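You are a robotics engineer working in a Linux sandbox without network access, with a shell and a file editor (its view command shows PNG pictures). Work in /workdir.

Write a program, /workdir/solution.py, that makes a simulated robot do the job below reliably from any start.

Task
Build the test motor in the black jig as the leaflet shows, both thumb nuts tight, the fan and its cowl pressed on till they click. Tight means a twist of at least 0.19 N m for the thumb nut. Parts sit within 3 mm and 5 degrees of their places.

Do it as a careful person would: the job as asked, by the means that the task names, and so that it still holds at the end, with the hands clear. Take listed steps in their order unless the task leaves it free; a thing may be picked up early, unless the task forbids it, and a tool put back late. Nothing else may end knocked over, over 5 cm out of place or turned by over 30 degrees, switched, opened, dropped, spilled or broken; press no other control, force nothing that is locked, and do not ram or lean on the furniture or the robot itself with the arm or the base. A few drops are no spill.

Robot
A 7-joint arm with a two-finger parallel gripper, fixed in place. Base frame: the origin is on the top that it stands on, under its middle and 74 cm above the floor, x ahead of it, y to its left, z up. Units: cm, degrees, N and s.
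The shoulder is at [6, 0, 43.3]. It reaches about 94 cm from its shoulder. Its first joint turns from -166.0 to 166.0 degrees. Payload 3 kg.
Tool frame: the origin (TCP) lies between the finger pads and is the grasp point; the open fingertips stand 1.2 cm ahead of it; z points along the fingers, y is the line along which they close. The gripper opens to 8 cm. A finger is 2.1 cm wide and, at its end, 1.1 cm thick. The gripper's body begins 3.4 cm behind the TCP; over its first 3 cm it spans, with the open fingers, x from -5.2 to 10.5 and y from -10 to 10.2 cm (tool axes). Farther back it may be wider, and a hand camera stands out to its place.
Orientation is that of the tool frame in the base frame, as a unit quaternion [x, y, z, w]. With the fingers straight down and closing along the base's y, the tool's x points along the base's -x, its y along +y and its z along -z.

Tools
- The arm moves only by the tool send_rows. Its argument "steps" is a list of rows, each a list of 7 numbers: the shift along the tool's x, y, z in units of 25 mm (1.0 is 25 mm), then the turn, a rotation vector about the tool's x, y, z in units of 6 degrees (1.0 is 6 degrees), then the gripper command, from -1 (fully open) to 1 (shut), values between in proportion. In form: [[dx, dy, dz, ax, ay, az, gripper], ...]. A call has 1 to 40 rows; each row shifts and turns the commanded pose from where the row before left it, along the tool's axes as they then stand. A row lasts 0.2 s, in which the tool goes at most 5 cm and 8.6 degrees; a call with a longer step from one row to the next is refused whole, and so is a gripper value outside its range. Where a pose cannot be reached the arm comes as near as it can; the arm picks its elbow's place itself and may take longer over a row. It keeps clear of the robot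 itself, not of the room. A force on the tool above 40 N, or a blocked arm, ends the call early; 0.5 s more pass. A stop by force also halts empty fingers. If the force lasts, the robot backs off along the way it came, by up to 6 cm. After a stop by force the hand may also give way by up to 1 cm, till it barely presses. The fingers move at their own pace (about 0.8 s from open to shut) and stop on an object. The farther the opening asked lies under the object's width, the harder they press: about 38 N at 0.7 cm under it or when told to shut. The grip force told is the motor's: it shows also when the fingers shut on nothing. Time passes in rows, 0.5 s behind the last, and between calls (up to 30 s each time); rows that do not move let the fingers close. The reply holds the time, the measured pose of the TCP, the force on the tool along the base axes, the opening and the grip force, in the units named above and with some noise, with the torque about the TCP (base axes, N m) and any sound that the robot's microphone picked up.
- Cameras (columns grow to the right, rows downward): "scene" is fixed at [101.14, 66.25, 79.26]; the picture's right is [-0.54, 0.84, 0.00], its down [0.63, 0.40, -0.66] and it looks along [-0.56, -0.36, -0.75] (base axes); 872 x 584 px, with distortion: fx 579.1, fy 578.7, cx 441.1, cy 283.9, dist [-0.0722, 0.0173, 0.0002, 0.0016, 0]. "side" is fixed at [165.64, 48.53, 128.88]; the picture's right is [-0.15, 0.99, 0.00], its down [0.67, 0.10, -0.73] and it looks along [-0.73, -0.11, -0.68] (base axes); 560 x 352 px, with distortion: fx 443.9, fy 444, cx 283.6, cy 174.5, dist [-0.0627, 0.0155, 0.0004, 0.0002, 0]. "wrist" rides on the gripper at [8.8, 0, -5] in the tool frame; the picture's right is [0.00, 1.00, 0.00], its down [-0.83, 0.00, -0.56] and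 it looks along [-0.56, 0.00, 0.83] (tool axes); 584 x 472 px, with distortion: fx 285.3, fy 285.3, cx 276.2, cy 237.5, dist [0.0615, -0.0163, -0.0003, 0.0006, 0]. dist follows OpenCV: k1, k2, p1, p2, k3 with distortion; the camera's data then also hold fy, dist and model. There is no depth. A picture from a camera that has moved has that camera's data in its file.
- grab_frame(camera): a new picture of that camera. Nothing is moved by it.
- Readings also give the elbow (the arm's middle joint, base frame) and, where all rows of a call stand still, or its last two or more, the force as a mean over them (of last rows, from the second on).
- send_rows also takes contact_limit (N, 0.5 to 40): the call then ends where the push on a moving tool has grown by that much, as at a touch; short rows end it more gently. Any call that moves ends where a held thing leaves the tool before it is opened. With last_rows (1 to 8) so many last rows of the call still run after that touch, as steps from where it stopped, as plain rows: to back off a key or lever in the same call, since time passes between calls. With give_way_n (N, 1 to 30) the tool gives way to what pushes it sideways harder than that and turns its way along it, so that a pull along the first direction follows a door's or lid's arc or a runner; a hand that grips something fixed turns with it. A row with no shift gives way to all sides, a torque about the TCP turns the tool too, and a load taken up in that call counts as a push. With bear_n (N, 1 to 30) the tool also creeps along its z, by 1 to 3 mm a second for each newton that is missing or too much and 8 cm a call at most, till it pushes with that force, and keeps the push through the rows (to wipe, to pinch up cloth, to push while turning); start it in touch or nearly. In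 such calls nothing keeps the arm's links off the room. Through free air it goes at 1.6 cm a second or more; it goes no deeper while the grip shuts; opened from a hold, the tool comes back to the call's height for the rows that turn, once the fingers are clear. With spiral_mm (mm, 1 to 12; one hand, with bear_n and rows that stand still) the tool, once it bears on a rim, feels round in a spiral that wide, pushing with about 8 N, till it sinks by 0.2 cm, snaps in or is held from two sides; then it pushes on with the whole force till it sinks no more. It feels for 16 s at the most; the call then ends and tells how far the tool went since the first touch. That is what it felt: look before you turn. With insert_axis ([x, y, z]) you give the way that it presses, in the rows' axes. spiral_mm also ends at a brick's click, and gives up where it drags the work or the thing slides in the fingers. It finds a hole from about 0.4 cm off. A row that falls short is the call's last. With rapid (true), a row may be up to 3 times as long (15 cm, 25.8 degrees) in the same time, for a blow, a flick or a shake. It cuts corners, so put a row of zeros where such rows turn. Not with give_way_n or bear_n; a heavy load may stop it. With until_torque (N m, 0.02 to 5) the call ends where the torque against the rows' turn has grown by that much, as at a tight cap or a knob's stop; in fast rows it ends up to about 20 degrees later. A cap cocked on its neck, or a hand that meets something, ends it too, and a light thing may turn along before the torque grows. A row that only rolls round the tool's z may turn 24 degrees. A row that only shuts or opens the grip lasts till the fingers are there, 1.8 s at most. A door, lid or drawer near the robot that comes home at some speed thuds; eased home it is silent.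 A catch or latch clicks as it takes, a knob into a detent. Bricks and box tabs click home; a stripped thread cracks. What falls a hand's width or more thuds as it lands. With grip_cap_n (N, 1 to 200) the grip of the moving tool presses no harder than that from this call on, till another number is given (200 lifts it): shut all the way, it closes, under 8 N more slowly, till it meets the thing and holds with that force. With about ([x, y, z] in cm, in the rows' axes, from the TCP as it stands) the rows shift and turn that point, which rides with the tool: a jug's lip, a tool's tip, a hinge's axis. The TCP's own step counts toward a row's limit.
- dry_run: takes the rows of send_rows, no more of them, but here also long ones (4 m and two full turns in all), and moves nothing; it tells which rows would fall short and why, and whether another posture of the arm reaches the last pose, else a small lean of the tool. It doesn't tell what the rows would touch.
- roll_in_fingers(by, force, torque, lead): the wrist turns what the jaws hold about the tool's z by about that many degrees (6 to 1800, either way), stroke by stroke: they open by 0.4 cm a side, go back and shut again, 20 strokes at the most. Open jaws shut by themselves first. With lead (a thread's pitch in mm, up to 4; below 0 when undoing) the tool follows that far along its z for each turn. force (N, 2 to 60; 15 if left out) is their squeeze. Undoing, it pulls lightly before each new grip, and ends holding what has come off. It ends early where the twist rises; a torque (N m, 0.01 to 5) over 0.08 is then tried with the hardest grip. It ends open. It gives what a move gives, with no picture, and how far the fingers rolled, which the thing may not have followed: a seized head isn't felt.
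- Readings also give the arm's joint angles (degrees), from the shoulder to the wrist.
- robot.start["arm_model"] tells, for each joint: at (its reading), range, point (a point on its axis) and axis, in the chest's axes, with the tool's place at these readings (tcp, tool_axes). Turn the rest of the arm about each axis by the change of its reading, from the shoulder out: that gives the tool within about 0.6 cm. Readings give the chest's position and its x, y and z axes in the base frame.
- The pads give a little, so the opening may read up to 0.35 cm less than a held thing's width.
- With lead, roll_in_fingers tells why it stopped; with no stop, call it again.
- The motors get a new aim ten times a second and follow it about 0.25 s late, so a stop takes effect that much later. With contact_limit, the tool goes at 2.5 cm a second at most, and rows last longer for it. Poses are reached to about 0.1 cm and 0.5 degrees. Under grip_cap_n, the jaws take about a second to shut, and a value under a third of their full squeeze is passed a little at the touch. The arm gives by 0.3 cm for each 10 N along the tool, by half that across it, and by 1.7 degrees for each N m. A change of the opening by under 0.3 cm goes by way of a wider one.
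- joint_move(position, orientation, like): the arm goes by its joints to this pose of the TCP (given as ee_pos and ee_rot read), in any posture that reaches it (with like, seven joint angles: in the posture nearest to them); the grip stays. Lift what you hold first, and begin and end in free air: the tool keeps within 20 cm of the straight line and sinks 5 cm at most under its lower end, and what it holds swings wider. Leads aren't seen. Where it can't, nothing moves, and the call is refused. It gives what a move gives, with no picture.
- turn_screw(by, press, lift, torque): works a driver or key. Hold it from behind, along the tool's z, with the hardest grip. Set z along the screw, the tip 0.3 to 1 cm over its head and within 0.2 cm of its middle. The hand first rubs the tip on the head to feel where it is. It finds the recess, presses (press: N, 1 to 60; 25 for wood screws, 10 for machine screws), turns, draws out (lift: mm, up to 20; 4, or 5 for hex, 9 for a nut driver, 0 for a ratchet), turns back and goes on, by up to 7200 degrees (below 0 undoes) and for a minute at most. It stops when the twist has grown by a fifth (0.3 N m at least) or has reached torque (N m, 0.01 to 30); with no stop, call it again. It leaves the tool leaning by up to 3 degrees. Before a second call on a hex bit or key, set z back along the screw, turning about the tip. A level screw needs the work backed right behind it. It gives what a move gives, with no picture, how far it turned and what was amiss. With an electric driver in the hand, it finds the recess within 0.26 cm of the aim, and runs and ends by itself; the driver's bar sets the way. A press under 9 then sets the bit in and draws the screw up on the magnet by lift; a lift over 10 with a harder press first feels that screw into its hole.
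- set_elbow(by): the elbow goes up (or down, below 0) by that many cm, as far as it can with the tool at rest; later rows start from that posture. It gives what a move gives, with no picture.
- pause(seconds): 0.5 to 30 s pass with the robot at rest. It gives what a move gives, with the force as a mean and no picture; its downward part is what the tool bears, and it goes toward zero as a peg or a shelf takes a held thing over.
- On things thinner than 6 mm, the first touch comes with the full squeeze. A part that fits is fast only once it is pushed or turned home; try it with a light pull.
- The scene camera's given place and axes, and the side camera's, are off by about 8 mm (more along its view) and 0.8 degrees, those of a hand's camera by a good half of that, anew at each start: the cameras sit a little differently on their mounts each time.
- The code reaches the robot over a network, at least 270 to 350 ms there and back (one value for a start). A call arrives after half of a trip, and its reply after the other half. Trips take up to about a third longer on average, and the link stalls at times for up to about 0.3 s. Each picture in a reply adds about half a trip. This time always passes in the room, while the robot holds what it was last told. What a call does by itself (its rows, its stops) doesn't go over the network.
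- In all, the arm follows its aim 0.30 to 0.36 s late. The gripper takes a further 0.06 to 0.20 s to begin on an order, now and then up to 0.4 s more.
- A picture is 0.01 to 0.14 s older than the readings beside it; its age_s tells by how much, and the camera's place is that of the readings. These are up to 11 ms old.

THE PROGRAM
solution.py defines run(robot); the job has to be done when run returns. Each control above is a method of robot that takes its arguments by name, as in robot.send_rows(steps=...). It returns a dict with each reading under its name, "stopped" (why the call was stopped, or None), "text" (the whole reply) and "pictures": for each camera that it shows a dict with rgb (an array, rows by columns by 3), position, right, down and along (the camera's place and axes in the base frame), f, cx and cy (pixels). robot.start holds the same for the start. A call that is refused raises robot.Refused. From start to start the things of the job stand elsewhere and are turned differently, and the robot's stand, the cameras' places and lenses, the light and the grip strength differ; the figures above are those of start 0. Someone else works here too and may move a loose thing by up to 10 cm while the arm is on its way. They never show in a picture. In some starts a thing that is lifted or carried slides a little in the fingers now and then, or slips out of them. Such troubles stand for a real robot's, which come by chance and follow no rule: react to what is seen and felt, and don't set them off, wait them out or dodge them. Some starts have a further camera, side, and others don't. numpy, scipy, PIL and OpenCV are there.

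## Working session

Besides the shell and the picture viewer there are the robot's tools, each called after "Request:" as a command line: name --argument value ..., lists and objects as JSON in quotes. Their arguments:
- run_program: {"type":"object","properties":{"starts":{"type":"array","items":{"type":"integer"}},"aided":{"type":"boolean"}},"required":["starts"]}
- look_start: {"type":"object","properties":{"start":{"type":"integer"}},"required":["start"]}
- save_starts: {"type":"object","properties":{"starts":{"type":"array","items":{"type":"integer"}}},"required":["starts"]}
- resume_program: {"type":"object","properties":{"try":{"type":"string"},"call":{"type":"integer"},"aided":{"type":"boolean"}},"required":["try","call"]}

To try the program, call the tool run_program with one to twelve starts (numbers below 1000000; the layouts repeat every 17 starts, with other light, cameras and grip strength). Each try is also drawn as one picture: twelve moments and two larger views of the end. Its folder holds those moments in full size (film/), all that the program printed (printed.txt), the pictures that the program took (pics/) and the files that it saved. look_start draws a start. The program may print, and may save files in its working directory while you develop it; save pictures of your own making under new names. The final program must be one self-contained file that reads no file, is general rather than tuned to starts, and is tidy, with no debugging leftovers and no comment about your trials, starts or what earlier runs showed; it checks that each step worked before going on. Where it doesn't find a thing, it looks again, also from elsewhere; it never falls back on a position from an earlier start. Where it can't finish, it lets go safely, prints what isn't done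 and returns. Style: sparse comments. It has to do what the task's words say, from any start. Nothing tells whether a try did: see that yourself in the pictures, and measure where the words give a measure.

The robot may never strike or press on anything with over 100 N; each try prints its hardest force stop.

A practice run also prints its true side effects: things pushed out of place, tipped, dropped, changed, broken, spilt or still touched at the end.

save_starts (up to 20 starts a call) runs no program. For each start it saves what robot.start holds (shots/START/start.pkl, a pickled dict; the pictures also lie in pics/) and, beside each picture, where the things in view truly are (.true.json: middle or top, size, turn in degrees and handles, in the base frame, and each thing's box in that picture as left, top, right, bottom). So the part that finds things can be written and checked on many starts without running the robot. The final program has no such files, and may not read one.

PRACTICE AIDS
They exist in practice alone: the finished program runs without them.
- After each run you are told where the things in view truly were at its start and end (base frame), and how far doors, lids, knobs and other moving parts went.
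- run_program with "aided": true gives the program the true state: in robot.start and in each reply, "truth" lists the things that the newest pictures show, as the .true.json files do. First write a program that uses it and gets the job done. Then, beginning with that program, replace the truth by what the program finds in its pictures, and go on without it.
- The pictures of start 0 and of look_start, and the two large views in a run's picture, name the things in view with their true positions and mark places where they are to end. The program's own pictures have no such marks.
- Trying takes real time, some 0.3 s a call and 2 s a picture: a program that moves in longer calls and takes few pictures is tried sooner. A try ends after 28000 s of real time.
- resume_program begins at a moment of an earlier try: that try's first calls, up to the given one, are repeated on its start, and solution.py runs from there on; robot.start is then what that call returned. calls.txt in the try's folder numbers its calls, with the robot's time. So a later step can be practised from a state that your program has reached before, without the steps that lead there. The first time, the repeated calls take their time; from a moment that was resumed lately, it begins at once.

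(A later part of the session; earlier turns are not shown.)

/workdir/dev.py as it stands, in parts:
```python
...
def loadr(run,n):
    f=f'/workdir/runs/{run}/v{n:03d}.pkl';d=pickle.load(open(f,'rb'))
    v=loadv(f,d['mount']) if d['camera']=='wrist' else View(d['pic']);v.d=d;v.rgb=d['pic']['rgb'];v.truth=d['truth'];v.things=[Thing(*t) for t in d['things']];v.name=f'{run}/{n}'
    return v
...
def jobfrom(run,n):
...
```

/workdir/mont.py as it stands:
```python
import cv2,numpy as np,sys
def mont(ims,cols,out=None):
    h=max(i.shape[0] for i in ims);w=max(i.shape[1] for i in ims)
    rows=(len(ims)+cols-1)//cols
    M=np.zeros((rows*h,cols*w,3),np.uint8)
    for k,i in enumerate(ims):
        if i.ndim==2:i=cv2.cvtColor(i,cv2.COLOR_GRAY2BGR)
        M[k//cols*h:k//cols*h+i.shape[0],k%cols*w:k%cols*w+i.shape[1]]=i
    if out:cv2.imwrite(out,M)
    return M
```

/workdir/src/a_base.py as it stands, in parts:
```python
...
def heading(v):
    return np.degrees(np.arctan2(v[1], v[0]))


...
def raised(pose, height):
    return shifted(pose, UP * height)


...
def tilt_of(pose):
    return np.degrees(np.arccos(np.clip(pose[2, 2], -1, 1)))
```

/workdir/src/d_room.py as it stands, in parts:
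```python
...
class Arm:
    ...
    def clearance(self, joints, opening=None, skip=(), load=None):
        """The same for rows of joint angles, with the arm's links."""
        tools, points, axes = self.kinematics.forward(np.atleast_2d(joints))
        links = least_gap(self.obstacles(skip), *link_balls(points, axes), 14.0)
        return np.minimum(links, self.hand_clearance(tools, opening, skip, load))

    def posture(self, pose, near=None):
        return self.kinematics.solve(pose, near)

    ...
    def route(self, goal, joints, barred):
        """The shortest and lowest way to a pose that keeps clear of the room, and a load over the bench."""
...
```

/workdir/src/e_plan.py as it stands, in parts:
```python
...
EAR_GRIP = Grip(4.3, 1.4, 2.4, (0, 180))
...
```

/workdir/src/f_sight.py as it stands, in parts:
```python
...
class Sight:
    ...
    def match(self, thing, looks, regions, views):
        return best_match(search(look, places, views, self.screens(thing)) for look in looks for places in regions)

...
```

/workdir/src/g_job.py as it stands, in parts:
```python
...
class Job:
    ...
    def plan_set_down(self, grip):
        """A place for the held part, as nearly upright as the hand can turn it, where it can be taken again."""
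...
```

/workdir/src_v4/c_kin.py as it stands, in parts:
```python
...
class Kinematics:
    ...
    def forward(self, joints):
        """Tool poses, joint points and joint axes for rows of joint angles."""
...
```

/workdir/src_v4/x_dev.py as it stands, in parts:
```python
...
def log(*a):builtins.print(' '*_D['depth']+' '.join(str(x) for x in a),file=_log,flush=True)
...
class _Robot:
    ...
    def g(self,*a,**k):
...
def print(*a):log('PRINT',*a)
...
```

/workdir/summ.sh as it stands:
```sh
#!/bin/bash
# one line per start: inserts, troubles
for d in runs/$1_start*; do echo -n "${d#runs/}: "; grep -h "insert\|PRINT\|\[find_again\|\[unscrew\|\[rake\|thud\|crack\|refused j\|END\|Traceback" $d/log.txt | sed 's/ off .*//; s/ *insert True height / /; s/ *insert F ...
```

Request:
run_program --starts '[69,70,72,73,76,79,80,82]' --aided true

```text
start 69: the program ran to its end; ended at 1749 s after 530 calls; force stops 0; side effects: none; picture: runs/029_start69/film.png
truly, at the start (base frame, cm): front end shield middle [44.8, 24.9, 4.7], turned 11.0 degrees; ball bearing middle [77.1, 9.7, 0.6], turned 117.0 degrees; wound stator middle [83.5, 28.5, 2.5], turned -19.0 degrees; motor rotor middle [33.3, 7.4, 5.7], turned -26.0 degrees; ball bearing middle [66.2, 28.1, 0.6], turned 92.0 degrees; housing ring middle [86.1, 12.8, 3.1], turned 167.0 degrees; rear end shield middle [62.3, 5.6, 0.8], turned 12.0 degrees; thumb nut middle [23.0, 6.8, 1.5], turned 12.0 degrees; thumb nut middle [34.4, 13.5, 1.5], turned 173.0 degrees; cooling fan middle [17.0, 0.6, 1.0], turned -121.0 degrees; fan cowl middle [29.5, 26.4, 1.5], turned -95.0 degrees; leaflet middle [67.3, -16.5, 13.3], turned 170.0 degrees; magnifying glass middle [24.0, -20.0, 0.9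], turned 165.0 degrees
truly, at the end (base frame, cm): front end shield middle [50.1, 16.0, 7.7], turned 0.0 degrees; ball bearing middle [50.0, 16.0, 9.8], turned 173.0 degrees; wound stator middle [50.1, 16.1, 6.5], turned 173.0 degrees; motor rotor middle [50.0, 16.0, 7.3], turned -25.0 degrees; ball bearing middle [50.0, 16.0, 4.4], turned 95.0 degrees; housing ring middle [50.1, 16.0, 7.1], turned 117.0 degrees; rear end shield middle [50.0, 16.0, 10.7], turned 0.0 degrees; thumb nut middle [54.7, 16.0, 12.7], turned -51.0 degrees; thumb nut middle [45.5, 16.0, 12.7], turned 92.0 degrees; cooling fan middle [50.0, 16.0, 12.6], turned -62.0 degrees; fan cowl middle [50.0, 16.0, 12.7], turned -157.0 degrees; leaflet middle [67.3, -16.5, 13.3], turned 170.0 degrees; magnifying glass middle [24.0, -20.0, 0.9], turned 165.0 degrees

start 70: the program ran to its end; ended at 1299 s after 460 calls; force stops 0; side effects: none; picture: runs/029_start70/film.png
truly, at the start (base frame, cm): front end shield middle [76.4, -19.5, 4.7], turned -11.0 degrees; ball bearing middle [57.4, -17.3, 0.6], turned 138.0 degrees; wound stator middle [61.6, 5.9, 2.5], turned -162.0 degrees; motor rotor middle [42.6, -13.5, 5.7], turned 51.0 degrees; ball bearing middle [34.4, 2.1, 0.6], turned -163.0 degrees; housing ring middle [84.2, -5.4, 3.1], turned -174.0 degrees; rear end shield middle [13.5, -22.8, 0.8], turned -169.0 degrees; thumb nut middle [56.0, -11.2, 1.5], turned -93.0 degrees; thumb nut middle [29.2, 1.1, 1.5], turned 122.0 degrees; cooling fan middle [23.5, 7.2, 1.0], turned 152.0 degrees; fan cowl middle [32.3, -6.8, 1.5], turned 11.0 degrees
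truly, at the end (base frame, cm): front end shield middle [50.1, -4.0, 7.7], turned 0.0 degrees; ball bearing middle [50.0, -4.0, 4.4], turned -122.0 degrees; wound stator middle [50.1, -4.0, 6.5], turned 128.0 degrees; motor rotor middle [50.0, -4.0, 7.3], turned 70.0 degrees; ball bearing middle [50.0, -4.0, 9.8], turned -151.0 degrees; housing ring middle [50.1, -3.9, 7.1], turned -173.0 degrees; rear end shield middle [50.1, -4.0, 10.7], turned 0.0 degrees; thumb nut middle [45.5, -4.0, 12.7], turned 152.0 degrees; thumb nut middle [54.7, -4.0, 12.7], turned 71.0 degrees; cooling fan middle [50.0, -4.0, 12.6], turned -29.0 degrees; fan cowl middle [50.1, -4.0, 12.7], turned 21.0 degrees

start 72: the program ran to its end; ended at 1173 s after 398 calls; force stops 0; side effects: none; picture: runs/029_start72/film.png
truly, at the start (base frame, cm): front end shield middle [49.8, 16.0, 4.7], turned -25.0 degrees; ball bearing middle [27.2, 33.1, 0.6], turned 134.0 degrees; wound stator middle [36.5, 43.6, 2.5], turned -175.0 degrees; motor rotor middle [21.0, -15.9, 5.7], turned -41.0 degrees; ball bearing middle [44.8, 32.5, 0.6], turned 153.0 degrees; housing ring middle [47.4, 47.0, 3.1], turned 57.0 degrees; rear end shield middle [30.5, -7.3, 0.8], turned -158.0 degrees; thumb nut middle [32.9, 13.3, 1.5], turned -3.0 degrees; thumb nut middle [39.8, 20.5, 1.5], turned 173.0 degrees; cooling fan middle [17.4, 9.2, 1.0], turned 137.0 degrees; fan cowl middle [39.2, 10.1, 1.5], turned -52.0 degrees
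truly, at the end (base frame, cm): front end shield middle [31.1, 25.4, 7.7], turned 45.0 degrees; ball bearing middle [31.0, 25.4, 9.8], turned -79.0 degrees; wound stator middle [31.1, 25.4, 6.5], turned 131.0 degrees; motor rotor middle [31.0, 25.4, 7.3], turned 115.0 degrees; ball bearing middle [31.1, 25.4, 4.4], turned -60.0 degrees; housing ring middle [31.1, 25.5, 7.1], turned 52.0 degrees; rear end shield middle [31.0, 25.4, 10.7], turned -135.0 degrees; thumb nut middle [27.8, 22.2, 12.7], turned -93.0 degrees; thumb nut middle [34.4, 28.6, 12.7], turned 74.0 degrees; cooling fan middle [31.0, 25.4, 12.6], turned -178.0 degrees; fan cowl middle [31.0, 25.4, 12.7], turned -26.0 degrees

start 73: the program ran to its end; ended at 1986 s after 735 calls; force stops 1, the hardest at 40 N; side effects: none; picture: runs/029_start73/film.png
truly, at the start (base frame, cm): front end shield middle [54.2, 25.4, 4.7], turned 11.0 degrees; ball bearing middle [50.6, 60.1, 0.6], turned -15.0 degrees; wound stator middle [63.1, 39.1, 2.5], turned -169.0 degrees; motor rotor middle [51.0, 12.8, 5.7], turned -92.0 degrees; ball bearing middle [34.7, 18.9, 0.6], turned -72.0 degrees; housing ring middle [56.6, 53.6, 3.1], turned -76.0 degrees; rear end shield middle [34.7, 41.9, 0.8], turned 32.0 degrees; thumb nut middle [15.5, 15.5, 1.5], turned -78.0 degrees; thumb nut middle [20.9, 29.9, 1.5], turned -161.0 degrees; cooling fan middle [5.6, 15.1, 1.0], turned 9.0 degrees; fan cowl middle [24.2, 7.7, 1.5], turned 17.0 degrees; leaflet middle [69.8, 11.0, 13.3], turned -134.0 degrees
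truly, at the end (base frame, cm): front end shield middle [38.2, 32.6, 7.7], turned 45.0 degrees; ball bearing middle [38.1, 32.6, 4.4], turned -30.0 degrees; wound stator middle [38.1, 32.6, 6.5], turned -67.0 degrees; motor rotor middle [38.1, 32.6, 7.3], turned 13.0 degrees; ball bearing middle [38.1, 32.6, 9.8], turned -84.0 degrees; housing ring middle [38.1, 32.6, 7.1], turned -81.0 degrees; rear end shield middle [38.2, 32.6, 10.7], turned -135.0 degrees; thumb nut middle [34.9, 29.3, 12.7], turned -7.0 degrees; thumb nut middle [41.4, 35.8, 12.7], turned 42.0 degrees; cooling fan middle [38.1, 32.6, 12.6], turned 74.0 degrees; fan cowl middle [38.2, 32.6, 12.7], turned 72.0 degrees; leaflet middle [69.8, 11.0, 13.3], turned -134.0 degrees

start 76: the program ran to its end; ended at 1824 s after 658 calls; force stops 1, the hardest at 85 N; side effects: none; picture: runs/029_start76/film.png
truly, at the start (base frame, cm): front end shield middle [57.7, -8.6, 4.7], turned 21.0 degrees; ball bearing middle [68.3, 0.5, 0.6], turned 108.0 degrees; wound stator middle [76.4, 15.2, 2.5], turned 130.0 degrees; motor rotor middle [43.7, -2.1, 5.7], turned 44.0 degrees; ball bearing middle [34.0, 7.5, 0.6], turned -178.0 degrees; housing ring middle [81.1, -6.4, 3.1], turned -100.0 degrees; rear end shield middle [50.7, 14.6, 0.8], turned -2.0 degrees; thumb nut middle [12.4, 11.4, 1.5], turned -162.0 degrees; thumb nut middle [29.3, 6.2, 1.5], turned 130.0 degrees; cooling fan middle [38.6, 13.3, 1.0], turned -98.0 degrees; fan cowl middle [27.2, -12.9, 1.5], turned 104.0 degrees; leaflet middle [67.3, -30.7, 13.3], turned 179.0 degrees
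truly, at the end (base frame, cm): front end shield middle [50.0, 6.0, 7.7], turned -1.0 degrees; ball bearing middle [50.1, 6.0, 4.4], turned 146.0 degrees; wound stator middle [50.1, 6.0, 6.5], turned 70.0 degrees; motor rotor middle [50.1, 6.0, 7.3], turned 55.0 degrees; ball bearing middle [50.1, 6.0, 9.8], turned 117.0 degrees; housing ring middle [50.1, 6.0, 7.1], turned -90.0 degrees; rear end shield middle [50.1, 6.0, 10.7], turned -1.0 degrees; thumb nut middle [45.4, 6.0, 12.7], turned -119.0 degrees; thumb nut middle [54.6, 6.0, 12.7], turned 60.0 degrees; cooling fan middle [50.1, 6.0, 12.6], turned -112.0 degrees; fan cowl middle [50.1, 6.0, 12.7], turned 134.0 degrees; leaflet middle [67.3, -30.7, 13.3], turned 179.0 degrees

start 79: the program ran to its end; ended at 1368 s after 472 calls; force stops 0; side effects: none; picture: runs/029_start79/film.png
truly, at the start (base frame, cm): front end shield middle [43.2, -49.4, 4.7], turned -27.0 degrees; ball bearing middle [46.2, -40.8, 0.6], turned -136.0 degrees; wound stator middle [70.3, -48.9, 2.5], turned 20.0 degrees; motor rotor middle [28.6, -16.1, 5.7], turned -158.0 degrees; ball bearing middle [66.5, -36.2, 0.6], turned -51.0 degrees; housing ring middle [62.5, -22.4, 3.1], turned -16.0 degrees; rear end shield middle [26.4, -6.1, 0.8], turned 28.0 degrees; thumb nut middle [39.2, -3.7, 1.5], turned -28.0 degrees; thumb nut middle [25.4, -26.9, 1.5], turned -92.0 degrees; cooling fan middle [10.9, 11.9, 1.0], turned 130.0 degrees; fan cowl middle [24.3, 10.7, 1.5], turned 58.0 degrees; leaflet middle [18.8, -50.2, 13.3], turned 138.0 degrees
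truly, at the end (base frame, cm): front end shield middle [39.6, -17.0, 7.7], turned -46.0 degrees; ball bearing middle [39.6, -16.9, 9.8], turned -121.0 degrees; wound stator middle [39.6, -16.9, 6.5], turned -114.0 degrees; motor rotor middle [39.6, -16.9, 7.3], turned -152.0 degrees; ball bearing middle [39.6, -16.9, 4.4], turned 154.0 degrees; housing ring middle [39.6, -16.9, 7.1], turned -21.0 degrees; rear end shield middle [39.6, -16.9, 10.7], turned -45.0 degrees; thumb nut middle [42.8, -20.2, 12.7], turned -130.0 degrees; thumb nut middle [36.4, -13.7, 12.7], turned -141.0 degrees; cooling fan middle [39.6, -16.9, 12.6], turned 177.0 degrees; fan cowl middle [39.6, -16.9, 12.7], turned -28.0 degrees; leaflet middle [18.8, -50.2, 13.3], turned 138.0 degrees

start 80: the program ran to its end; ended at 1188 s after 421 calls; force stops 0; side effects: none; picture: runs/029_start80/film.png
truly, at the start (base frame, cm): front end shield middle [50.6, 15.4, 4.7], turned 2.0 degrees; ball bearing middle [85.9, 13.3, 0.6], turned 65.0 degrees; wound stator middle [52.5, 37.5, 2.5], turned 165.0 degrees; motor rotor middle [55.9, 5.8, 5.7], turned 81.0 degrees; ball bearing middle [63.6, 34.6, 0.6], turned -23.0 degrees; housing ring middle [75.0, 18.7, 3.1], turned 130.0 degrees; rear end shield middle [33.8, 27.2, 0.8], turned -116.0 degrees; thumb nut middle [70.2, 31.4, 1.5], turned 51.0 degrees; thumb nut middle [39.6, 37.2, 1.5], turned -119.0 degrees; cooling fan middle [9.0, 18.2, 1.0], turned 5.0 degrees; fan cowl middle [35.8, 2.5, 1.5], turned -177.0 degrees
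truly, at the end (base frame, cm): front end shield middle [50.0, 26.0, 7.7], turned -1.0 degrees; ball bearing middle [50.0, 26.0, 4.4], turned -83.0 degrees; wound stator middle [50.1, 26.0, 6.5], turned 84.0 degrees; motor rotor middle [50.0, 26.0, 7.3], turned 110.0 degrees; ball bearing middle [50.0, 26.0, 9.8], turned -44.0 degrees; housing ring middle [50.1, 26.0, 7.1], turned 130.0 degrees; rear end shield middle [50.1, 26.0, 10.7], turned 179.0 degrees; thumb nut middle [54.6, 26.0, 12.7], turned -32.0 degrees; thumb nut middle [45.4, 26.0, 12.7], turned 136.0 degrees; cooling fan middle [50.0, 26.0, 12.6], turned 2.0 degrees; fan cowl middle [50.1, 26.0, 12.7], turned -177.0 degrees

start 82: the program ran to its end; ended at 1217 s after 415 calls; force stops 0; side effects: none; picture: runs/029_start82/film.png
truly, at the start (base frame, cm): front end shield middle [73.8, 15.3, 4.7], turned -60.0 degrees; ball bearing middle [60.5, 37.6, 0.6], turned -63.0 degrees; wound stator middle [83.9, 19.6, 2.5], turned -65.0 degrees; motor rotor middle [32.5, 35.3, 5.7], turned -165.0 degrees; ball bearing middle [55.5, 18.5, 0.6], turned 138.0 degrees; housing ring middle [61.2, 4.8, 3.1], turned 59.0 degrees; rear end shield middle [18.9, 30.2, 0.8], turned -28.0 degrees; thumb nut middle [35.3, 20.1, 1.5], turned 166.0 degrees; thumb nut middle [47.9, 13.8, 1.5], turned 57.0 degrees; cooling fan middle [12.3, 17.0, 1.0], turned 171.0 degrees; fan cowl middle [50.1, 5.6, 1.5], turned 114.0 degrees
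truly, at the end (base frame, cm): front end shield middle [50.0, 26.0, 7.7], turned 0.0 degrees; ball bearing middle [50.0, 26.0, 4.4], turned -72.0 degrees; wound stator middle [50.0, 26.0, 6.5], turned 166.0 degrees; motor rotor middle [50.0, 26.1, 7.3], turned 176.0 degrees; ball bearing middle [50.0, 26.1, 9.8], turned 100.0 degrees; housing ring middle [50.0, 26.1, 7.1], turned 69.0 degrees; rear end shield middle [50.0, 26.0, 10.7], turned 0.0 degrees; thumb nut middle [54.6, 26.0, 12.7], turned 103.0 degrees; thumb nut middle [45.4, 26.0, 12.7], turned -13.0 degrees; cooling fan middle [50.0, 26.1, 12.6], turned 150.0 degrees; fan cowl middle [50.0, 26.0, 12.7], turned -147.0 degrees
```

```bash
cd /workdir; pkill -f "seq 1 240"; sort -k2 -n mem.txt | tail -2; ./summ.sh 029 | grep .; echo; grep -n -B28 -A12 "force" runs/029_start76/log.txt | cut -c1-230
```

```text
19:37:33 2478 1508 328472 328260 328000
19:37:48 2479 1507 328472 328260 328000
029_start69:  -0.10; 0.41; 0.16; ?140 nut; -0.13; 0.07; ?215 housing; 0.06; -0.03; 0.56; [unscrew] #305; the nut did not get tight on its seat.; F0.98; 0.58; 0.55; F1.26; 0.04; F0.27; F0.23; F0.12; the cowl slid in the fingers.; -0.12;END 530 calls;
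029_start70:  0.14; 0.32; 0.05; -0.07; -0.12; 0.08; F1.03; F0.98; -0.08; the nut slid in the fingers.; 0.52; 0.51; F1.35; 0.08; -0.07;END 460 calls;
029_start72:  ?42 nut; 0.00; 0.37; 0.06;R; 0.11; -0.07; -0.03; F1.11; -0.01; 0.65; 0.65; -0.04; -0.00;END 397 calls;
029_start73:  [rake] #59 fan; the rear shield met something on its way in.; ?107 nut; [rake] #115 fan; the fan cannot be pushed out.; [rake] #136 fan; the fan cannot be pushed out.; ?157 rear shield; [rake] #166 fan; the part slipped out of the fingers.;?209 rear shield; F0.57; 0.10; 0.26; the part slipped out of the fingers.;?295 stator; the part slipped out of the fingers.;?321 stator; -0.13; 0.08; -0.01; 0.07; ?439 rear shield; ?453 rear shield; ?468 rear shield; -0.07; 0.53; ?554 nut; ?583 nut; ?615 nut; 0.61; -0.02; -0.04;END 735 calls;
029_start76:  [rake] #53 nut; a move was stopped: the force on the tool passed its limit at 85 N (the readings are from after the stop); the commanded pose is now the measured one.; [rake] #74 nut; the part slipped out of the fingers.;?89 rear shield; [rake] #94 nut; the part slipped out of the fingers.;?135 rear shield; 0.13; 0.36; 0.04; ?229 nut; ?237 fan; 0.10; -0.01; -0.05; -0.05; ?374 nut; ?403 nut; ?422 nut; 0.63; ?510 nut; ?537 nut; F1.23; 0.28; -0.01; 0.13;END 658 calls;
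029_start79:  [rake] #53 fan; ?109 fan; -0.08; 0.35; 0.10; 0.02; -0.06; 0.02; F1.16; -0.07; 0.54; 0.69; F1.10; -0.12; -0.05;END 472 calls;
029_start80:  [rake] #38 fan; ?83 fan; 0.01; 0.37; 0.02; -0.02; -0.00; -0.09; 0.03; 0.69; 0.45; -0.01; -0.02;END 421 calls;
029_start82:  [rake] #38 fan; ?66 fan; -0.06; 0.34; -0.11; -0.05; -0.00; -0.03; 0.02; ?278 cowl; 0.61; F1.22; 0.56; 0.11; -0.00;END 415 calls;

1-[explore] #0 
2- calibrate [49.96  6.    0.  ] yaw -180.0 tilt 0.0 mount [ 8.08  0.01 -5.09] views 16
3-explore leaflet [-17.48  27.08   0.6 ] yaw -0.7 tilt 30.0 front shield[57.6 -8.5] bearing[33.9  7.5] stator[76.4 15.2] rotor[43.7 -2.1] bearing[68.2  0.5] housing[81.1 -6.4] rear shield[50.6 14.6] nut[29.2  6.2] nut[12.1 11.5] f
4-[prepare] #35  195s real
5- [bring_out] #35 rear shield 206s real
6-  [pick] #35 rear shield [50.6  14.56  0.  ] yaw -2.2 tilt 0.0 any True
7-   recognise v18 rear shield merit 0.38 moved [ 0.07 -0.01] true-est [0.03 0.05 0.  ] foot [0.0, 1.6] tilt 0 yaw -2.0
8-   recognise v19 rear shield merit 0.44 moved [0.06 0.06] true-est [-0.02 -0.01  0.  ] foot [0.0, 1.6] tilt 0 yaw -2.0
9-   take (4.3, 1.4, 2.4) (0, 0, 0) gap 0.73
10-  pick True w 2.39 lean 0
11-  [set_down] #45  236s real
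12-   in_hand v20 sup 0.46 change(tool) [0.06 0.05 0.1 ] [-0.   0.  -0.2] w 2.39 est yaw -2 tilt 0 true-est [-0.16 -0.07  0.05] foot [3.2, 4.9] tilt 0 yaw -2.0
13-   plan_set_down [65.96 12.    0.  ] yaw 0.0 tilt 0.0 lean 0 gap 1.37
14-   in_hand v21 sup 0.50 change(tool) [ 0.   -0.01  0.  ] [0.  0.  0.1] w 2.39 est yaw -0 tilt 0 true-est [-0.06 -0.09  0.1 ] foot [2.1, 3.7] tilt 0 yaw 0.0
15-   #51 125s send_rows 3 [61.82 12.14  1.49] F [-1.   0.2  1.1] w 2.39 stopped in row 17: 
16- [bring_out] #53 nut 269s real
17-  [rake] #53 nut  287s real
18-   recognise v22 nut merit 0.32 moved [ 0.16 -0.23] true-est [0.1  0.14 0.01] foot [0.0, 3.0] tilt 0 yaw -162.0
19-   [fetch] #55 rear shield  294s real
20-    [bring_out] #55 rear shield  294s real
21-     [pick] #55 rear shield [65.96 12.    0.  ] yaw 0.0 tilt 0.0 any True
22-      recognise v23 rear shield merit 0.45 moved [0.01 0.02] true-est [ 0.02 -0.02  0.  ] foot [0.0, 1.6] tilt 0 yaw 0.0
23-      recognise v24 rear shield merit 0.39 moved [-0.15  0.03] true-est [ 0.17 -0.05  0.  ] foot [0.0, 1.6] tilt 0 yaw 0.0
24-      take (0, 1.6, 5.7) (0, 0, 0) gap 2.40
25-     pick True w 5.65 lean 0
26-     [set_down] #65  319s real
27-      in_hand v25 sup 0.44 change(tool) [-0.04  0.03 -0.06] [ 0. -0.  0.] w 5.65 est yaw -0 tilt 0 true-est [ 0.03 -0.08 -0.01] foot [3.3, 4.9] tilt 0 yaw 0.0
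28-      plan_set_down [53.96 12.    0.  ] yaw -90.0 tilt 0.0 lean 0 gap 1.46
29:      #67 176s joint_move [60.58 12.06  4.4 ] F [13.3 -2.6  1.3] w 5.63 the force on the tool passed its limit at 85 N (the readings are from after the stop) stops so far: 1, the hardest at 85 N
30:      !! set_down Failed a move was stopped: the force on the tool passed its limit at 85 N (the readings are from after the stop); the commanded pose is now the measured one
31:     !! bring_out Failed a move was stopped: the force on the tool passed its limit at 85 N (the readings are from after the stop); the commanded pose is now the measured one
32:    !! fetch Failed a move was stopped: the force on the tool passed its limit at 85 N (the readings are from after the stop); the commanded pose is now the measured one
33:   !! rake Failed a move was stopped: the force on the tool passed its limit at 85 N (the readings are from after the stop); the commanded pose is now the measured one
34:  !! bring_out Failed a move was stopped: the force on the tool passed its limit at 85 N (the readings are from after the stop); the commanded pose is now the measured one
35: !! prepare Failed a move was stopped: the force on the tool passed its limit at 85 N (the readings are from after the stop); the commanded pose is now the measured one
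36:PRINT Trying again: a move was stopped: the force on the tool passed its limit at 85 N (the readings are from after the stop); the commanded pose is now the measured one.
37-[set_down] #67  330s real
38- in_hand v26 sup 0.34 change(tool) [0.01 0.   0.01] [-0. -0. -0.] w 5.63 est yaw -59 tilt 5 true-est [-0.19  0.04 -0.06] foot [2.5, 4.7] tilt 3 yaw -54.0
39- plan_set_down [65.96 12.    0.  ] yaw 0.0 tilt 0.0 lean 0 gap 2.34
40- #69 182s joint_move [65.81 12.09  3.47] F [ 0.  -0.7 -0.7] w 5.66  stops so far: 1, the hardest at 85 N
41- in_hand v27 sup 0.48 change(tool) [-0.   -0.01 -0.01] [-0. -0. -0.] w 5.66 est yaw 0 tilt 0 true-est [ 0.14  0.01 -0.01] foot [2.0, 3.6] tilt 0 yaw 0.0
42- #71 186s joint_move [65.82 12.09  3.49] F [ 0.4 -0.6 -1.9] w 5.66  stops so far: 1, the hardest at 85 N
43- #72 190s send_rows 3 [65.84 12.01  1.43] F [ 0.  -0.1 -0.1] w 5.66 stopped in row 17:  stops so far: 1, the hardest at 85 N
44- #73 191s send_rows [65.83 12.01  1.43] F [ 0.1  0.5 -0.7] w 7.14  stops so far: 1, the hardest at 85 N
45- #74 193s send_rows [65.8  11.97  4.58] F [-0.5 -0.4  1.1] w 7.14  stops so far: 1, the hardest at 85 N
46-[prepare] #74  354s real
47- [bring_out] #74 nut 361s real
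48-  [rake] #74 nut  379s real
```

```bash
cd /workdir; sed -n 64,70p runs/029_start76/calls.txt; cat > t51.py <<'E'
from dev import *
job,v=jobfrom('029_start76',25);a=job.arm;job.part=[p for p in job.parts if p.pose is None][0];job.width=5.7
print(a.joints,a.pose[:3,3],job.part.kind)
r=job.plan_set_down(EAR_GRIP._replace(lean=-52));g=raised(r.pose,2);q=a.posture(g);print(g[:3,3],q)
R=a.route(g,q,[]);print([(p[:3,3],q) for p,q in R])
prev=a.joints
for p,q in R:
    sw=np.linspace(prev,q,11);T=a.kinematics.forward(sw)[0];prev=q
    for t,c in zip(T,a.clearance(sw)):print(t[:3,3],round(heading((t@job.held)[:3,0])),round(180-tilt_of(t),1),c.round(2))
w=loadr('029_start76',26);print(w.d['joints'],w.d['pose'][:3,3])
E
python3 t51.py; grep -n -B12 -A6 "force on" runs/029_start73/log.txt | cut -c1-230 | head -60; grep -n -m1 -B14 -A3 "stops so far" runs/029_start73/log.txt | cut -c1-230
```

```text
64 166.8 s send_rows
65 168.3 s send_rows
66 168.7 s grab_frame
67 175.5 s joint_move
68 175.8 s grab_frame
69 181.6 s joint_move
70 181.9 s grab_frame
[ 12.2  49.5  -0.8 107.2   1.1  23.4  10.9] [65.827 12.048  4.85 ] rear shield
[53.961 11.999  3.6  ] [ 13.927  42.088   0.011 130.143  -0.072   7.775 -76.   ]
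[(array([53.961, 11.999,  3.6  ]), array([ 13.927,  42.088,   0.011, 130.143,  -0.072,   7.775, -76.   ]))]
[65.687 12.001  4.843] 0 0.2 3.0
[64.599 12.042  4.617] 9 0.2 1.89
[63.49  12.074  4.413] 18 0.2 0.85
[62.361 12.098  4.231] 27 0.2 0.15
[61.213 12.113  4.071] 36 0.2 -0.24
[60.046 12.119  3.934] 45 0.1 -0.38
[58.862 12.115  3.82 ] 54 0.1 -0.49
[57.66  12.101  3.729] 63 0.1 -0.58
[56.443 12.077  3.661] 72 0.1 -0.65
[55.21  12.043  3.618] 81 0.0 -0.7
[53.963 11.998  3.598] 90 0.0 -0.72
[ 13.   45.2  -0.4 121.1   1.    8.9  70.1] [60.58 12.06  4.4 ]
349-    search v149 merit 0.27 [33.3  34.76  2.97] yaw 180.0 tilt 180.0
350-    search v151 merit 0.21 [32.8  34.24  0.  ] yaw 0.0 tilt 0.0
351-    search v151 merit 0.58 [32.85 33.08  0.78] yaw 82.7 tilt 78.0
352-    search v151 merit 0.27 [33.25 34.55  2.97] yaw 180.0 tilt 180.0
353-    examine nut v151 merit 0.58 [32.85 33.08  0.78] yaw 82.7 tilt 78.0
354-   find_again [32.85 33.08  0.78] yaw 82.7 tilt 78.0 true-est [-0.03 -0.02  0.01] foot [-0.7, 2.9] tilt 78 yaw -46.0
355-  pick False w 3.66 lean 15
356- [bring_out] #563 nut  1806s real
357-  [pick] #563 nut [32.85 33.08  0.78] yaw 82.7 tilt 78.0 any True
358-   recognise v152 nut merit 0.55 moved [-0.1  -0.01] true-est [ 0.06 -0.01  0.01] foot [-0.7, 2.9] tilt 78 yaw -46.0
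359-   recognise v153 nut merit 0.23 moved [0.06 0.19] true-est [ 0.03 -0.2   0.01] foot [-0.7, 2.9] tilt 78 yaw -46.0
360-   recognise v153 cowl merit 0.11 moved [-0.15 -0.63] true-est [0.14 0.75 0.  ] foot [0.0, 3.0] tilt 0 yaw 17.0
361:   #572 1530s send_rows [32.72 36.45  1.71] F [-2.5  1.7  2.5] w 2.53 stopped in row 1: the force on the tool passed its limit at 40 N (the readings are from after the stop) stops so far: 1, the hardest at 40 N
362-   take (0, 2.6, 2.5) (30, -0.55, 40) gap 0.53
363-   #573 1532s send_rows 8 [32.71 36.14  2.25] F [-0.9  0.3  0.3] w 2.52  stops so far: 1, the hardest at 40 N
364-   #574 1534s send_rows [32.78 36.27  5.91] F [ 0.2 -0.4  0.2] w 0.96  stops so far: 1, the hardest at 40 N
365-  pick True w 0.96 lean 30
366-  [set_down] #574  1823s real
367-   in_hand v154 sup 0.31 change(tool) [-0.02  0.02 -0.03] [-0.  0.  0.] w 0.96 est yaw -56 tilt 78 true-est [-0.08 -0.41 -0.68] foot [2.9, 6.5] tilt 88 yaw -58.0
347-    search v149 merit 0.36 [33.   34.36  0.  ] yaw 0.0 tilt 0.0
348-    search v149 merit 0.68 [32.83 33.01  0.78] yaw 82.6 tilt 78.0
349-    search v149 merit 0.27 [33.3  34.76  2.97] yaw 180.0 tilt 180.0
350-    search v151 merit 0.21 [32.8  34.24  0.  ] yaw 0.0 tilt 0.0
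351-    search v151 merit 0.58 [32.85 33.08  0.78] yaw 82.7 tilt 78.0
352-    search v151 merit 0.27 [33.25 34.55  2.97] yaw 180.0 tilt 180.0
353-    examine nut v151 merit 0.58 [32.85 33.08  0.78] yaw 82.7 tilt 78.0
354-   find_again [32.85 33.08  0.78] yaw 82.7 tilt 78.0 true-est [-0.03 -0.02  0.01] foot [-0.7, 2.9] tilt 78 yaw -46.0
355-  pick False w 3.66 lean 15
356- [bring_out] #563 nut  1806s real
357-  [pick] #563 nut [32.85 33.08  0.78] yaw 82.7 tilt 78.0 any True
358-   recognise v152 nut merit 0.55 moved [-0.1  -0.01] true-est [ 0.06 -0.01  0.01] foot [-0.7, 2.9] tilt 78 yaw -46.0
359-   recognise v153 nut merit 0.23 moved [0.06 0.19] true-est [ 0.03 -0.2   0.01] foot [-0.7, 2.9] tilt 78 yaw -46.0
360-   recognise v153 cowl merit 0.11 moved [-0.15 -0.63] true-est [0.14 0.75 0.  ] foot [0.0, 3.0] tilt 0 yaw 17.0
361:   #572 1530s send_rows [32.72 36.45  1.71] F [-2.5  1.7  2.5] w 2.53 stopped in row 1: the force on the tool passed its limit at 40 N (the readings are from after the stop) stops so far: 1, the hardest at 40 N
362-   take (0, 2.6, 2.5) (30, -0.55, 40) gap 0.53
363-   #573 1532s send_rows 8 [32.71 36.14  2.25] F [-0.9  0.3  0.3] w 2.52  stops so far: 1, the hardest at 40 N
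364-   #574 1534s send_rows [32.78 36.27  5.91] F [ 0.2 -0.4  0.2] w 0.96  stops so far: 1, the hardest at 40 N
```

```bash
cd /workdir; f(){ grep -v "search v\|recognise\|!! [a-z_]* Failed\|!! [a-z_]* Slipped" $1 | sed 's/ stops so far.*//; s/change(tool)//; s/ [0-9]*s real//; s/  */ /g' | cut -c1-170; }; f runs/029_start73/log.txt | sed -n '14,75p'
```

```text
 #57 138s send_rows 3 [46.68 49.57 2.91] F [ 0.6 -0.1 0.3] w 2.38 stopped in row 14: 
 [bring_out] #59 fan
 [rake] #59 fan 
 [fetch] #61 rear shield 
 [bring_out] #61 rear shield 
 [pick] #61 rear shield [34.73 41.88 0. ] yaw 32.3 tilt 0.0 any True
 take (0, 1.6, 5.7) (0, 0, 0) gap 0.92
 pick True w 5.6 lean 0
 [set_down] #71 
 in_hand v26 sup 0.47 [-0.05 0.01 -0.09] [-0. 0. -0.5] w 5.6 est yaw 32 tilt 0 true-est [-0.13 0.03 -0.04] foot [3.3, 4.9] tilt 0 yaw 32.0
 plan_set_down [42.41 45.26 0. ] yaw -44.9 tilt 0.0 lean 0 gap 1.51
 in_hand v27 sup 0.46 [0. 0.01 0. ] [ 0. -0. 0.3] w 5.6 est yaw -45 tilt 0 true-est [-0. 0.04 0. ] foot [2.0, 3.6] tilt 0 yaw -45.0
 #77 207s send_rows 3 [42.33 45.19 1.51] F [-0.2 0.4 0. ] w 5.6 stopped in row 16: 
 [pick] #79 rear shield [42.41 45.26 0. ] yaw -44.9 tilt 0.0 any False
 take (4.3, 1.4, 2.4) (-42, 0, 0) gap 2.22
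 pick True w 2.38 lean 42
 in_hand v30 sup 0.72 [0.02 0.01 0.03] [ 0. -0. 0.] w 2.38 est yaw -45 tilt 0 true-est [-0.03 -0.02 -0.14] foot [3.1, 4.7] tilt 0 yaw -45.0
 in_hand v31 sup 0.56 [0.05 0. 0.08] [0. 0. 0.8] w 2.38 est yaw -101 tilt 1 true-est [ 0.09 0.21 -0.37] foot [1.4, 3.8] tilt 4 yaw -100.0
 #95 255s send_rows 7 [ 4.64 32.08 2.05] F [-0.1 0.2 -0.8] w 2.38 stopped in row 4: 
PRINT Trying again: the rear shield met something on its way in.
[set_down] #97 
 in_hand v32 sup 0.71 [-0.36 0.08 0.1 ] [-0.2 -4.4 -0.2] w 2.38 est yaw -101 tilt 4 true-est [ 0.04 0.05 -0.05] foot [1.3, 3.8] tilt 5 yaw -101.0
 plan_set_down [36.77 39.59 0. ] yaw -44.9 tilt 0.0 lean 46 gap 2.24
 in_hand v33 sup 0.83 [ 0.7 -0.07 -0.44] [ 0.1 10. -0.8] w 2.34 est yaw -44 tilt 10 true-est [-0.14 0.16 -0.1 ] foot [1.8, 5.3] tilt 9 yaw -44.0
 #103 275s send_rows 3 [33.81 42.66 2.19] F [-1. 0.5 -0.2] w 2.33 stopped in row 15: 
[prepare] #105 
 [bring_out] #105 fan
 [bring_out] #105 nut
 [pick] #105 nut [20.97 29.96 0. ] yaw 0.0 tilt 0.0 any True
 [find_again] #107 nut
 examine nut v38 merit 0.59 [25.98 30.93 0.78] yaw 34.3 tilt 78.0
 find_again [25.98 30.93 0.78] yaw 34.3 tilt 78.0 true-est [ 0.02 -0.04 0.01] foot [-0.7, 2.9] tilt 78 yaw -94.0
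 pick False w 3.84 lean 15
 [bring_out] #115 fan
 [rake] #115 fan 
 [fetch] #117 rear shield 
 [pick] #117 rear shield [36.77 39.59 0. ] yaw -44.9 tilt 0.0 any False
 take (4.3, 1.4, 2.4) (-52, 0, 0) gap 2.22
 pick True w 2.39 lean 52
 in_hand v42 sup 0.80 [ 1.38 -0.01 -0.96] [ 0.5 19.9 0.2] w 2.39 est yaw -45 tilt 20 true-est [0.02 0.06 0.02] foot [2.9, 8.6] tilt 22 yaw -45.0
PRINT Trying again: the fan cannot be pushed out.
[set_down] #128 
 in_hand v43 sup 0.80 [-0. -0. -0.] [-0. 0. 0.] w 2.39 est yaw -45 tilt 20 true-est [0.02 0.06 0.02] foot [2.9, 8.6] tilt 21 yaw -45.0
 plan_set_down [36.77 39.59 0.02] yaw -44.7 tilt 0.5 lean 32 gap 2.16
 in_hand v44 sup 0.70 [ 0.43 0.01 -0.43] [-0.1 7.3 0.1] w 2.39 est yaw -45 tilt 7 true-est [-0.08 0.15 0.19] foot [1.9, 5.2] tilt 9 yaw -45.0
 #134 386s send_rows 3 [33.72 42.88 1.77] F [-0.5 0.4 0.6] w 2.38 stopped in row 16: 
[prepare] #136 
 [bring_out] #136 fan
 [rake] #136 fan 
 [fetch] #138 rear shield 
 [pick] #138 rear shield [36.77 39.59 0.02] yaw -44.7 tilt 0.5 any False
 take (4.3, 1.4, 2.4) (-52, 0, 0) gap 2.22
 pick True w 2.39 lean 52
 in_hand v48 sup 0.81 [ 1.29 0.07 -1.03] [-0.6 19.6 0.4] w 2.39 est yaw -45 tilt 20 true-est [-0.13 -0.01 0.12] foot [2.9, 8.6] tilt 21 yaw -45.0
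PRINT Trying again: the fan cannot be pushed out.
[set_down] #149 
 in_hand v49 sup 0.79 [-0. -0. -0.] [-0. -0. -0.1] w 2.39 est yaw -45 tilt 20 true-est [-0.13 -0.01 0.02] foot [2.9, 8.6] tilt 21 yaw -45.0
 plan_set_down [36.77 39.59 0.1 ] yaw -45.5 tilt 2.4 lean 30 gap 2.35
 in_hand v50 sup 0.70 [ 0.46 -0.05 -0.49] [ 0. 8.1 -0.7] w 2.39 est yaw -45 tilt 6 true-est [-0.05 0.12 0.15] foot [2.2, 5.2] tilt 7 yaw -45.0
 #155 455s send_rows 3 [33.88 42.59 1.6 ] F [ 0.2 1.1 -0.3] w 2.36 stopped in row 18: 
 [find_again] #157 rear shield
 examine rear shield v54 merit 0.51 [36.86 39.49 1.74] yaw 134.1 tilt 21.6
```

```bash
cd /workdir; f(){ grep -v "search v\|recognise\|!! [a-z_]* Failed\|!! [a-z_]* Slipped\|examine\|bring_out\|^ *\[set_down\|^ *\[find_ag\|^ *#[0-9]* [0-9]*s [a-z_]* *[0-9.]* *\[.*w [0-9.]* *stops so" $1 | sed 's/ stops so far.*//; s/change(tool)//; s/ [0-9]*s real//; s/  */ /g; s/foot \[[^]]*\]//' | cut -c1-150; }; f runs/029_start73/log.txt | awk '/#(4[3-9]|5|6[0-3])[0-9]+ /{p=1} p' | grep -v "stopped in row\|roll_in" | head -75
```

```text
 [rake] #59 fan 
 [fetch] #61 rear shield 
 [pick] #61 rear shield [34.73 41.88 0. ] yaw 32.3 tilt 0.0 any True
 take (0, 1.6, 5.7) (0, 0, 0) gap 0.92
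 pick True w 5.6 lean 0
 in_hand v26 sup 0.47 [-0.05 0.01 -0.09] [-0. 0. -0.5] w 5.6 est yaw 32 tilt 0 true-est [-0.13 0.03 -0.04]  tilt 0 yaw 32.0
 plan_set_down [42.41 45.26 0. ] yaw -44.9 tilt 0.0 lean 0 gap 1.51
 in_hand v27 sup 0.46 [0. 0.01 0. ] [ 0. -0. 0.3] w 5.6 est yaw -45 tilt 0 true-est [-0. 0.04 0. ]  tilt 0 yaw -45.0
 [pick] #79 rear shield [42.41 45.26 0. ] yaw -44.9 tilt 0.0 any False
 take (4.3, 1.4, 2.4) (-42, 0, 0) gap 2.22
 pick True w 2.38 lean 42
 in_hand v30 sup 0.72 [0.02 0.01 0.03] [ 0. -0. 0.] w 2.38 est yaw -45 tilt 0 true-est [-0.03 -0.02 -0.14]  tilt 0 yaw -45.0
 in_hand v31 sup 0.56 [0.05 0. 0.08] [0. 0. 0.8] w 2.38 est yaw -101 tilt 1 true-est [ 0.09 0.21 -0.37]  tilt 4 yaw -100.0
PRINT Trying again: the rear shield met something on its way in.
 in_hand v32 sup 0.71 [-0.36 0.08 0.1 ] [-0.2 -4.4 -0.2] w 2.38 est yaw -101 tilt 4 true-est [ 0.04 0.05 -0.05]  tilt 5 yaw -101.0
 plan_set_down [36.77 39.59 0. ] yaw -44.9 tilt 0.0 lean 46 gap 2.24
 in_hand v33 sup 0.83 [ 0.7 -0.07 -0.44] [ 0.1 10. -0.8] w 2.34 est yaw -44 tilt 10 true-est [-0.14 0.16 -0.1 ]  tilt 9 yaw -44.0
[prepare] #105 
 [pick] #105 nut [20.97 29.96 0. ] yaw 0.0 tilt 0.0 any True
 find_again [25.98 30.93 0.78] yaw 34.3 tilt 78.0 true-est [ 0.02 -0.04 0.01]  tilt 78 yaw -94.0
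 pick False w 3.84 lean 15
 [rake] #115 fan 
 [fetch] #117 rear shield 
 [pick] #117 rear shield [36.77 39.59 0. ] yaw -44.9 tilt 0.0 any False
 take (4.3, 1.4, 2.4) (-52, 0, 0) gap 2.22
 pick True w 2.39 lean 52
 in_hand v42 sup 0.80 [ 1.38 -0.01 -0.96] [ 0.5 19.9 0.2] w 2.39 est yaw -45 tilt 20 true-est [0.02 0.06 0.02]  tilt 22 yaw -45.0
PRINT Trying again: the fan cannot be pushed out.
 in_hand v43 sup 0.80 [-0. -0. -0.] [-0. 0. 0.] w 2.39 est yaw -45 tilt 20 true-est [0.02 0.06 0.02]  tilt 21 yaw -45.0
 plan_set_down [36.77 39.59 0.02] yaw -44.7 tilt 0.5 lean 32 gap 2.16
 in_hand v44 sup 0.70 [ 0.43 0.01 -0.43] [-0.1 7.3 0.1] w 2.39 est yaw -45 tilt 7 true-est [-0.08 0.15 0.19]  tilt 9 yaw -45.0
[prepare] #136 
 [rake] #136 fan 
 [fetch] #138 rear shield 
 [pick] #138 rear shield [36.77 39.59 0.02] yaw -44.7 tilt 0.5 any False
 take (4.3, 1.4, 2.4) (-52, 0, 0) gap 2.22
 pick True w 2.39 lean 52
 in_hand v48 sup 0.81 [ 1.29 0.07 -1.03] [-0.6 19.6 0.4] w 2.39 est yaw -45 tilt 20 true-est [-0.13 -0.01 0.12]  tilt 21 yaw -45.0
PRINT Trying again: the fan cannot be pushed out.
 in_hand v49 sup 0.79 [-0. -0. -0.] [-0. -0. -0.1] w 2.39 est yaw -45 tilt 20 true-est [-0.13 -0.01 0.02]  tilt 21 yaw -45.0
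 plan_set_down [36.77 39.59 0.1 ] yaw -45.5 tilt 2.4 lean 30 gap 2.35
 in_hand v50 sup 0.70 [ 0.46 -0.05 -0.49] [ 0. 8.1 -0.7] w 2.39 est yaw -45 tilt 6 true-est [-0.05 0.12 0.15]  tilt 7 yaw -45.0
 find_again [36.86 39.49 1.74] yaw 134.1 tilt 21.6 true-est [-0.05 0. 0.11]  tilt 22 yaw -46.0
[prepare] #166 
 [rake] #166 fan 
 [fetch] #168 rear shield 
 [pick] #168 rear shield [36.86 39.49 1.74] yaw 134.1 tilt 21.6 any True
 take (4.3, 1.4, 2.4) (-52, 0, 0) gap 2.22
 pick True w 2.35 lean 52
 in_hand v58 sup 0.73 [0. 0. 0.] [-0. -0. -0.1] w 2.35 est yaw 135 tilt 22 true-est [-0.19 0.05 0.19]  tilt 22 yaw -46.0
 plan_set_down [42.41 45.26 0. ] yaw 135.1 tilt 0.0 lean 30 gap 2.21
 in_hand v59 sup 0.75 [-0. -0. -0.01] [-0. -0. 0.] w 2.35 est yaw 135 tilt 0 true-est [-0.11 0.13 0.1 ]  tilt 0 yaw -45.0
 [pick] #187 rear shield [42.41 45.26 0. ] yaw 135.1 tilt 0.0 any False
 take (4.3, 1.4, 2.4) (-52, 0, 0) gap 2.22
 pick True w 2.37 lean 52
 in_hand v62 sup 0.72 [ 0. -0.01 0. ] [ 0. 0. -0.5] w 2.37 est yaw 135 tilt 0 true-est [-0.08 0.05 -0.05]  tilt 0 yaw -44.0
 in_hand v63 sup 0.68 [-0. 0.01 -0. ] [ 0. -0. -0.3] w 2.37 est yaw 90 tilt 0 true-est [-0.02 0.08 -0.1 ]  tilt 0 yaw -90.0
 in_hand v64 sup 0.70 [-0.01 0.01 -0.02] [-0. -0. 0.6] w 2.36 est yaw 90 tilt 0 true-est [-0. 0.05 -0.2 ]  tilt 0 yaw -90.0
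 plan_set_down [36.77 39.59 0. ] yaw 135.1 tilt 0.0 lean 52 gap 2.21
 #208 611s joint_move [31.56 40.97 5.95] F [-0.1 1. 0.2] w 0.0 the held thing left the tool
PRINT Trying again: the part slipped out of the fingers.
find_again [29.14 35.04 0. ] yaw 73.6 tilt 0.0 true-est [-0.14 -0.04 0. ]  tilt 0 yaw -107.0
[prepare] #218 
[fetch] #218 front shield 
 [pick] #218 front shield [54.19 25.47 0. ] yaw 10.5 tilt 0.0 any False
 take (4.6, 7.1, 1.1) (0, 0, 0) gap 3.00
 pick True w 1.02 lean 0
[mount] #228 front shield 
 in_hand v71 sup 0.61 [ 0.09 -0. 0.09] [ 0. 0. -0.5] w 1.02 est yaw 46 tilt 0 true-est [-0.16 0.24 -0.01]  tilt 0 yaw 45.0
 insert False height 0.57 off [0.07 0.06]
 in_hand v72 sup 0.63 [0.03 0.01 0.04] [ 0. -0. -0.1] w 1.02 est yaw 45 tilt 0 true-est [-0.11 0.11 0.04]  tilt 0 yaw 45.0
 insert True height 0.10 off [-0.09 -0. ]
[inspect] #244 front shield 
 v73 fit sup 0.65 [ 0.03 0.05 -0.03] tilt 0.3 true-est [-0. 0.04 0.03]  tilt 0 yaw 45.0
 v76 fit sup 0.72 [-0.06 0.09 0. ] tilt 0.0 true-est [ 0.06 -0.02 0. ]  tilt 0 yaw 45.0
```

```bash
cd /workdir; cat > lg.sh <<'E'
#!/bin/bash
# lg.sh RUN FROMCALL TOCALL
awk -v a=$2 -v b=$3 '{if(match($0,/#[0-9]+/))c=substr($0,RSTART+1,RLENGTH-1)+0} c>=a&&c<=b' runs/$1/log.txt | grep -v "search v\|recognise\|!! [a-z_]* Failed\|!! [a-z_]* Slipped\|examine\|bring_out\|^ *\[set_down\|^ *\[find_ag\|w [0-9.]* *stops so\|stopped in row\|roll_in\|fit sup\|\[inspect\|\[fetch" | sed 's/ stops so far.*//; s/change(tool)//; s/ [0-9]*s real//; s/  */ /g; s/foot \[[^]]*\]//' | cut -c1-150
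E
chmod +x lg.sh; ./lg.sh 029_start73 425 640
```

```text
[prepare] #429 
 [pick] #429 rear shield [29.14 35.04 0. ] yaw 73.6 tilt 0.0 any True
 find_again [29.09 34.94 0. ] yaw 73.7 tilt 0.0 true-est [-0.09 0.06 0. ]  tilt 0 yaw -107.0
 pick False w 7.17 lean 15
 [pick] #444 rear shield [29.09 34.94 0. ] yaw 73.7 tilt 0.0 any True
 find_again [29. 35. 0.] yaw 73.2 tilt 0.0 true-est [-0. -0. 0.]  tilt 0 yaw -107.0
 pick False w 7.17 lean 15
 [pick] #458 rear shield [29. 35. 0.] yaw 73.2 tilt 0.0 any True
 find_again [29.04 34.89 0. ] yaw 73.2 tilt 0.0 true-est [-0.04 0.11 0. ]  tilt 0 yaw -107.0
 pick False w 7.17 lean 15
 [pick] #473 rear shield [29.04 34.89 0. ] yaw 73.2 tilt 0.0 any True
 take (4.3, 1.4, 2.4) (-30, 0.55, 0) gap 0.72
 pick True w 2.36 lean 30
 in_hand v135 sup 0.63 [ 0.07 -0.02 0.12] [ 0. 0. -0.4] w 2.36 est yaw 73 tilt 0 true-est [0.03 0.09 0.02]  tilt 0 yaw -106.0
 plan_set_down [57.99 35.39 0. ] yaw 90.1 tilt 0.0 lean 30 gap 2.28
 in_hand v136 sup 0.65 [-0.01 -0. -0.01] [-0. 0. -0.1] w 2.36 est yaw 90 tilt 0 true-est [-0.09 0.3 0.09]  tilt 0 yaw -90.0
 [pick] #492 rear shield [57.99 35.39 0. ] yaw 90.1 tilt 0.0 any False
 take (0, 1.6, 5.7) (0, 0, 0) gap 2.40
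 pick True w 5.63 lean 0
[mount] #502 rear shield 
 in_hand v139 sup 0.44 [0.01 0.01 0.02] [-0. 0. 0.1] w 5.63 est yaw 45 tilt 0 true-est [ 0.07 -0.02 0.1 ]  tilt 0 yaw -135.0
 insert True height -0.07 off [ 0.01 -0.02]
 [pick] #518 nut [46.65 49.51 0. ] yaw 135.1 tilt 0.0 any False
 take (0, 2.7, 2.5) (0, 0, 0) gap 3.00
 pick True w 2.43 lean 0
[mount] #528 nut 
 in_hand v145 sup 0.68 [0.03 0.02 0.05] [0. 0. 0.] w 2.43 est yaw 55 tilt 0 true-est [0.03 0.07 0.05]  tilt 0 yaw 19.0
 insert True height 0.53 off [ 0.03 -0.03]
 [tighten] #535 
 in_hand v146 sup 0.59 [ 0.04 -0.03 0.07] [0. 0. 0.] w 2.37 est yaw 55 tilt 0 true-est [0.01 0. 0.08]  tilt 0 yaw -7.0
 [pick] #552 nut [25.98 30.93 0.78] yaw 34.3 tilt 78.0 any True
 find_again [32.85 33.08 0.78] yaw 82.7 tilt 78.0 true-est [-0.03 -0.02 0.01]  tilt 78 yaw -46.0
 pick False w 3.66 lean 15
 [pick] #563 nut [32.85 33.08 0.78] yaw 82.7 tilt 78.0 any True
 take (0, 2.6, 2.5) (30, -0.55, 40) gap 0.53
 pick True w 0.96 lean 30
 in_hand v154 sup 0.31 [-0.02 0.02 -0.03] [-0. 0. 0.] w 0.96 est yaw -56 tilt 78 true-est [-0.08 -0.41 -0.68]  tilt 88 yaw -58.0
 plan_set_down [55.17 29.73 0.78] yaw -89.9 tilt 76.5 lean 28 gap 1.19
 in_hand v155 sup 0.38 [-0.01 -0. -0.02] [ 0. -0. -0.] w 0.96 est yaw -90 tilt 76 true-est [-0.3 -0.43 -0.65]  tilt 88 yaw -91.0
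 find_again [54.21 30.26 0.78] yaw 0.3 tilt 78.0 true-est [-0.07 0.04 0.01]  tilt 78 yaw -101.0
 [pick] #592 nut [54.21 30.26 0.78] yaw 0.3 tilt 78.0 any True
 take (0, 2.6, 2.5) (-30, 0, 0) gap 1.55
 pick True w 2.39 lean 30
 in_hand v162 sup 0.51 [-0.12 0.02 0.26] [-0. 0. 0.] w 2.39 est yaw 0 tilt 78 true-est [ 0. -0.06 0.29]  tilt 78 yaw -101.0
 plan_set_down [57.99 35.39 0.14] yaw -134.9 tilt 10.0 lean 38 gap 2.49
 in_hand v163 sup 0.72 [-0.02 0. -0.04] [ 0. -0. 0.] w 2.39 est yaw -135 tilt 10 true-est [0.19 0.19 0.06]  tilt 10 yaw 90.0
 find_again [58.18 35.53 0. ] yaw 0.0 tilt 0.0 true-est [-0.08 -0.03 0.01]  tilt 0 yaw 90.0
 [pick] #620 nut [58.18 35.53 0. ] yaw 0.0 tilt 0.0 any False
 take (0, 2.7, 2.5) (0, 0, 0) gap 3.00
 pick True w 2.41 lean 0
[mount] #630 nut 
 in_hand v168 sup 0.66 [0.01 0.01 0.01] [-0. -0. -0.] w 2.41 est yaw 55 tilt 0 true-est [ 0.04 0.11 -0.05]  tilt 0 yaw 66.0
 insert True height 0.61 off [ 0.08 -0.12]
 [tighten] #637 
```

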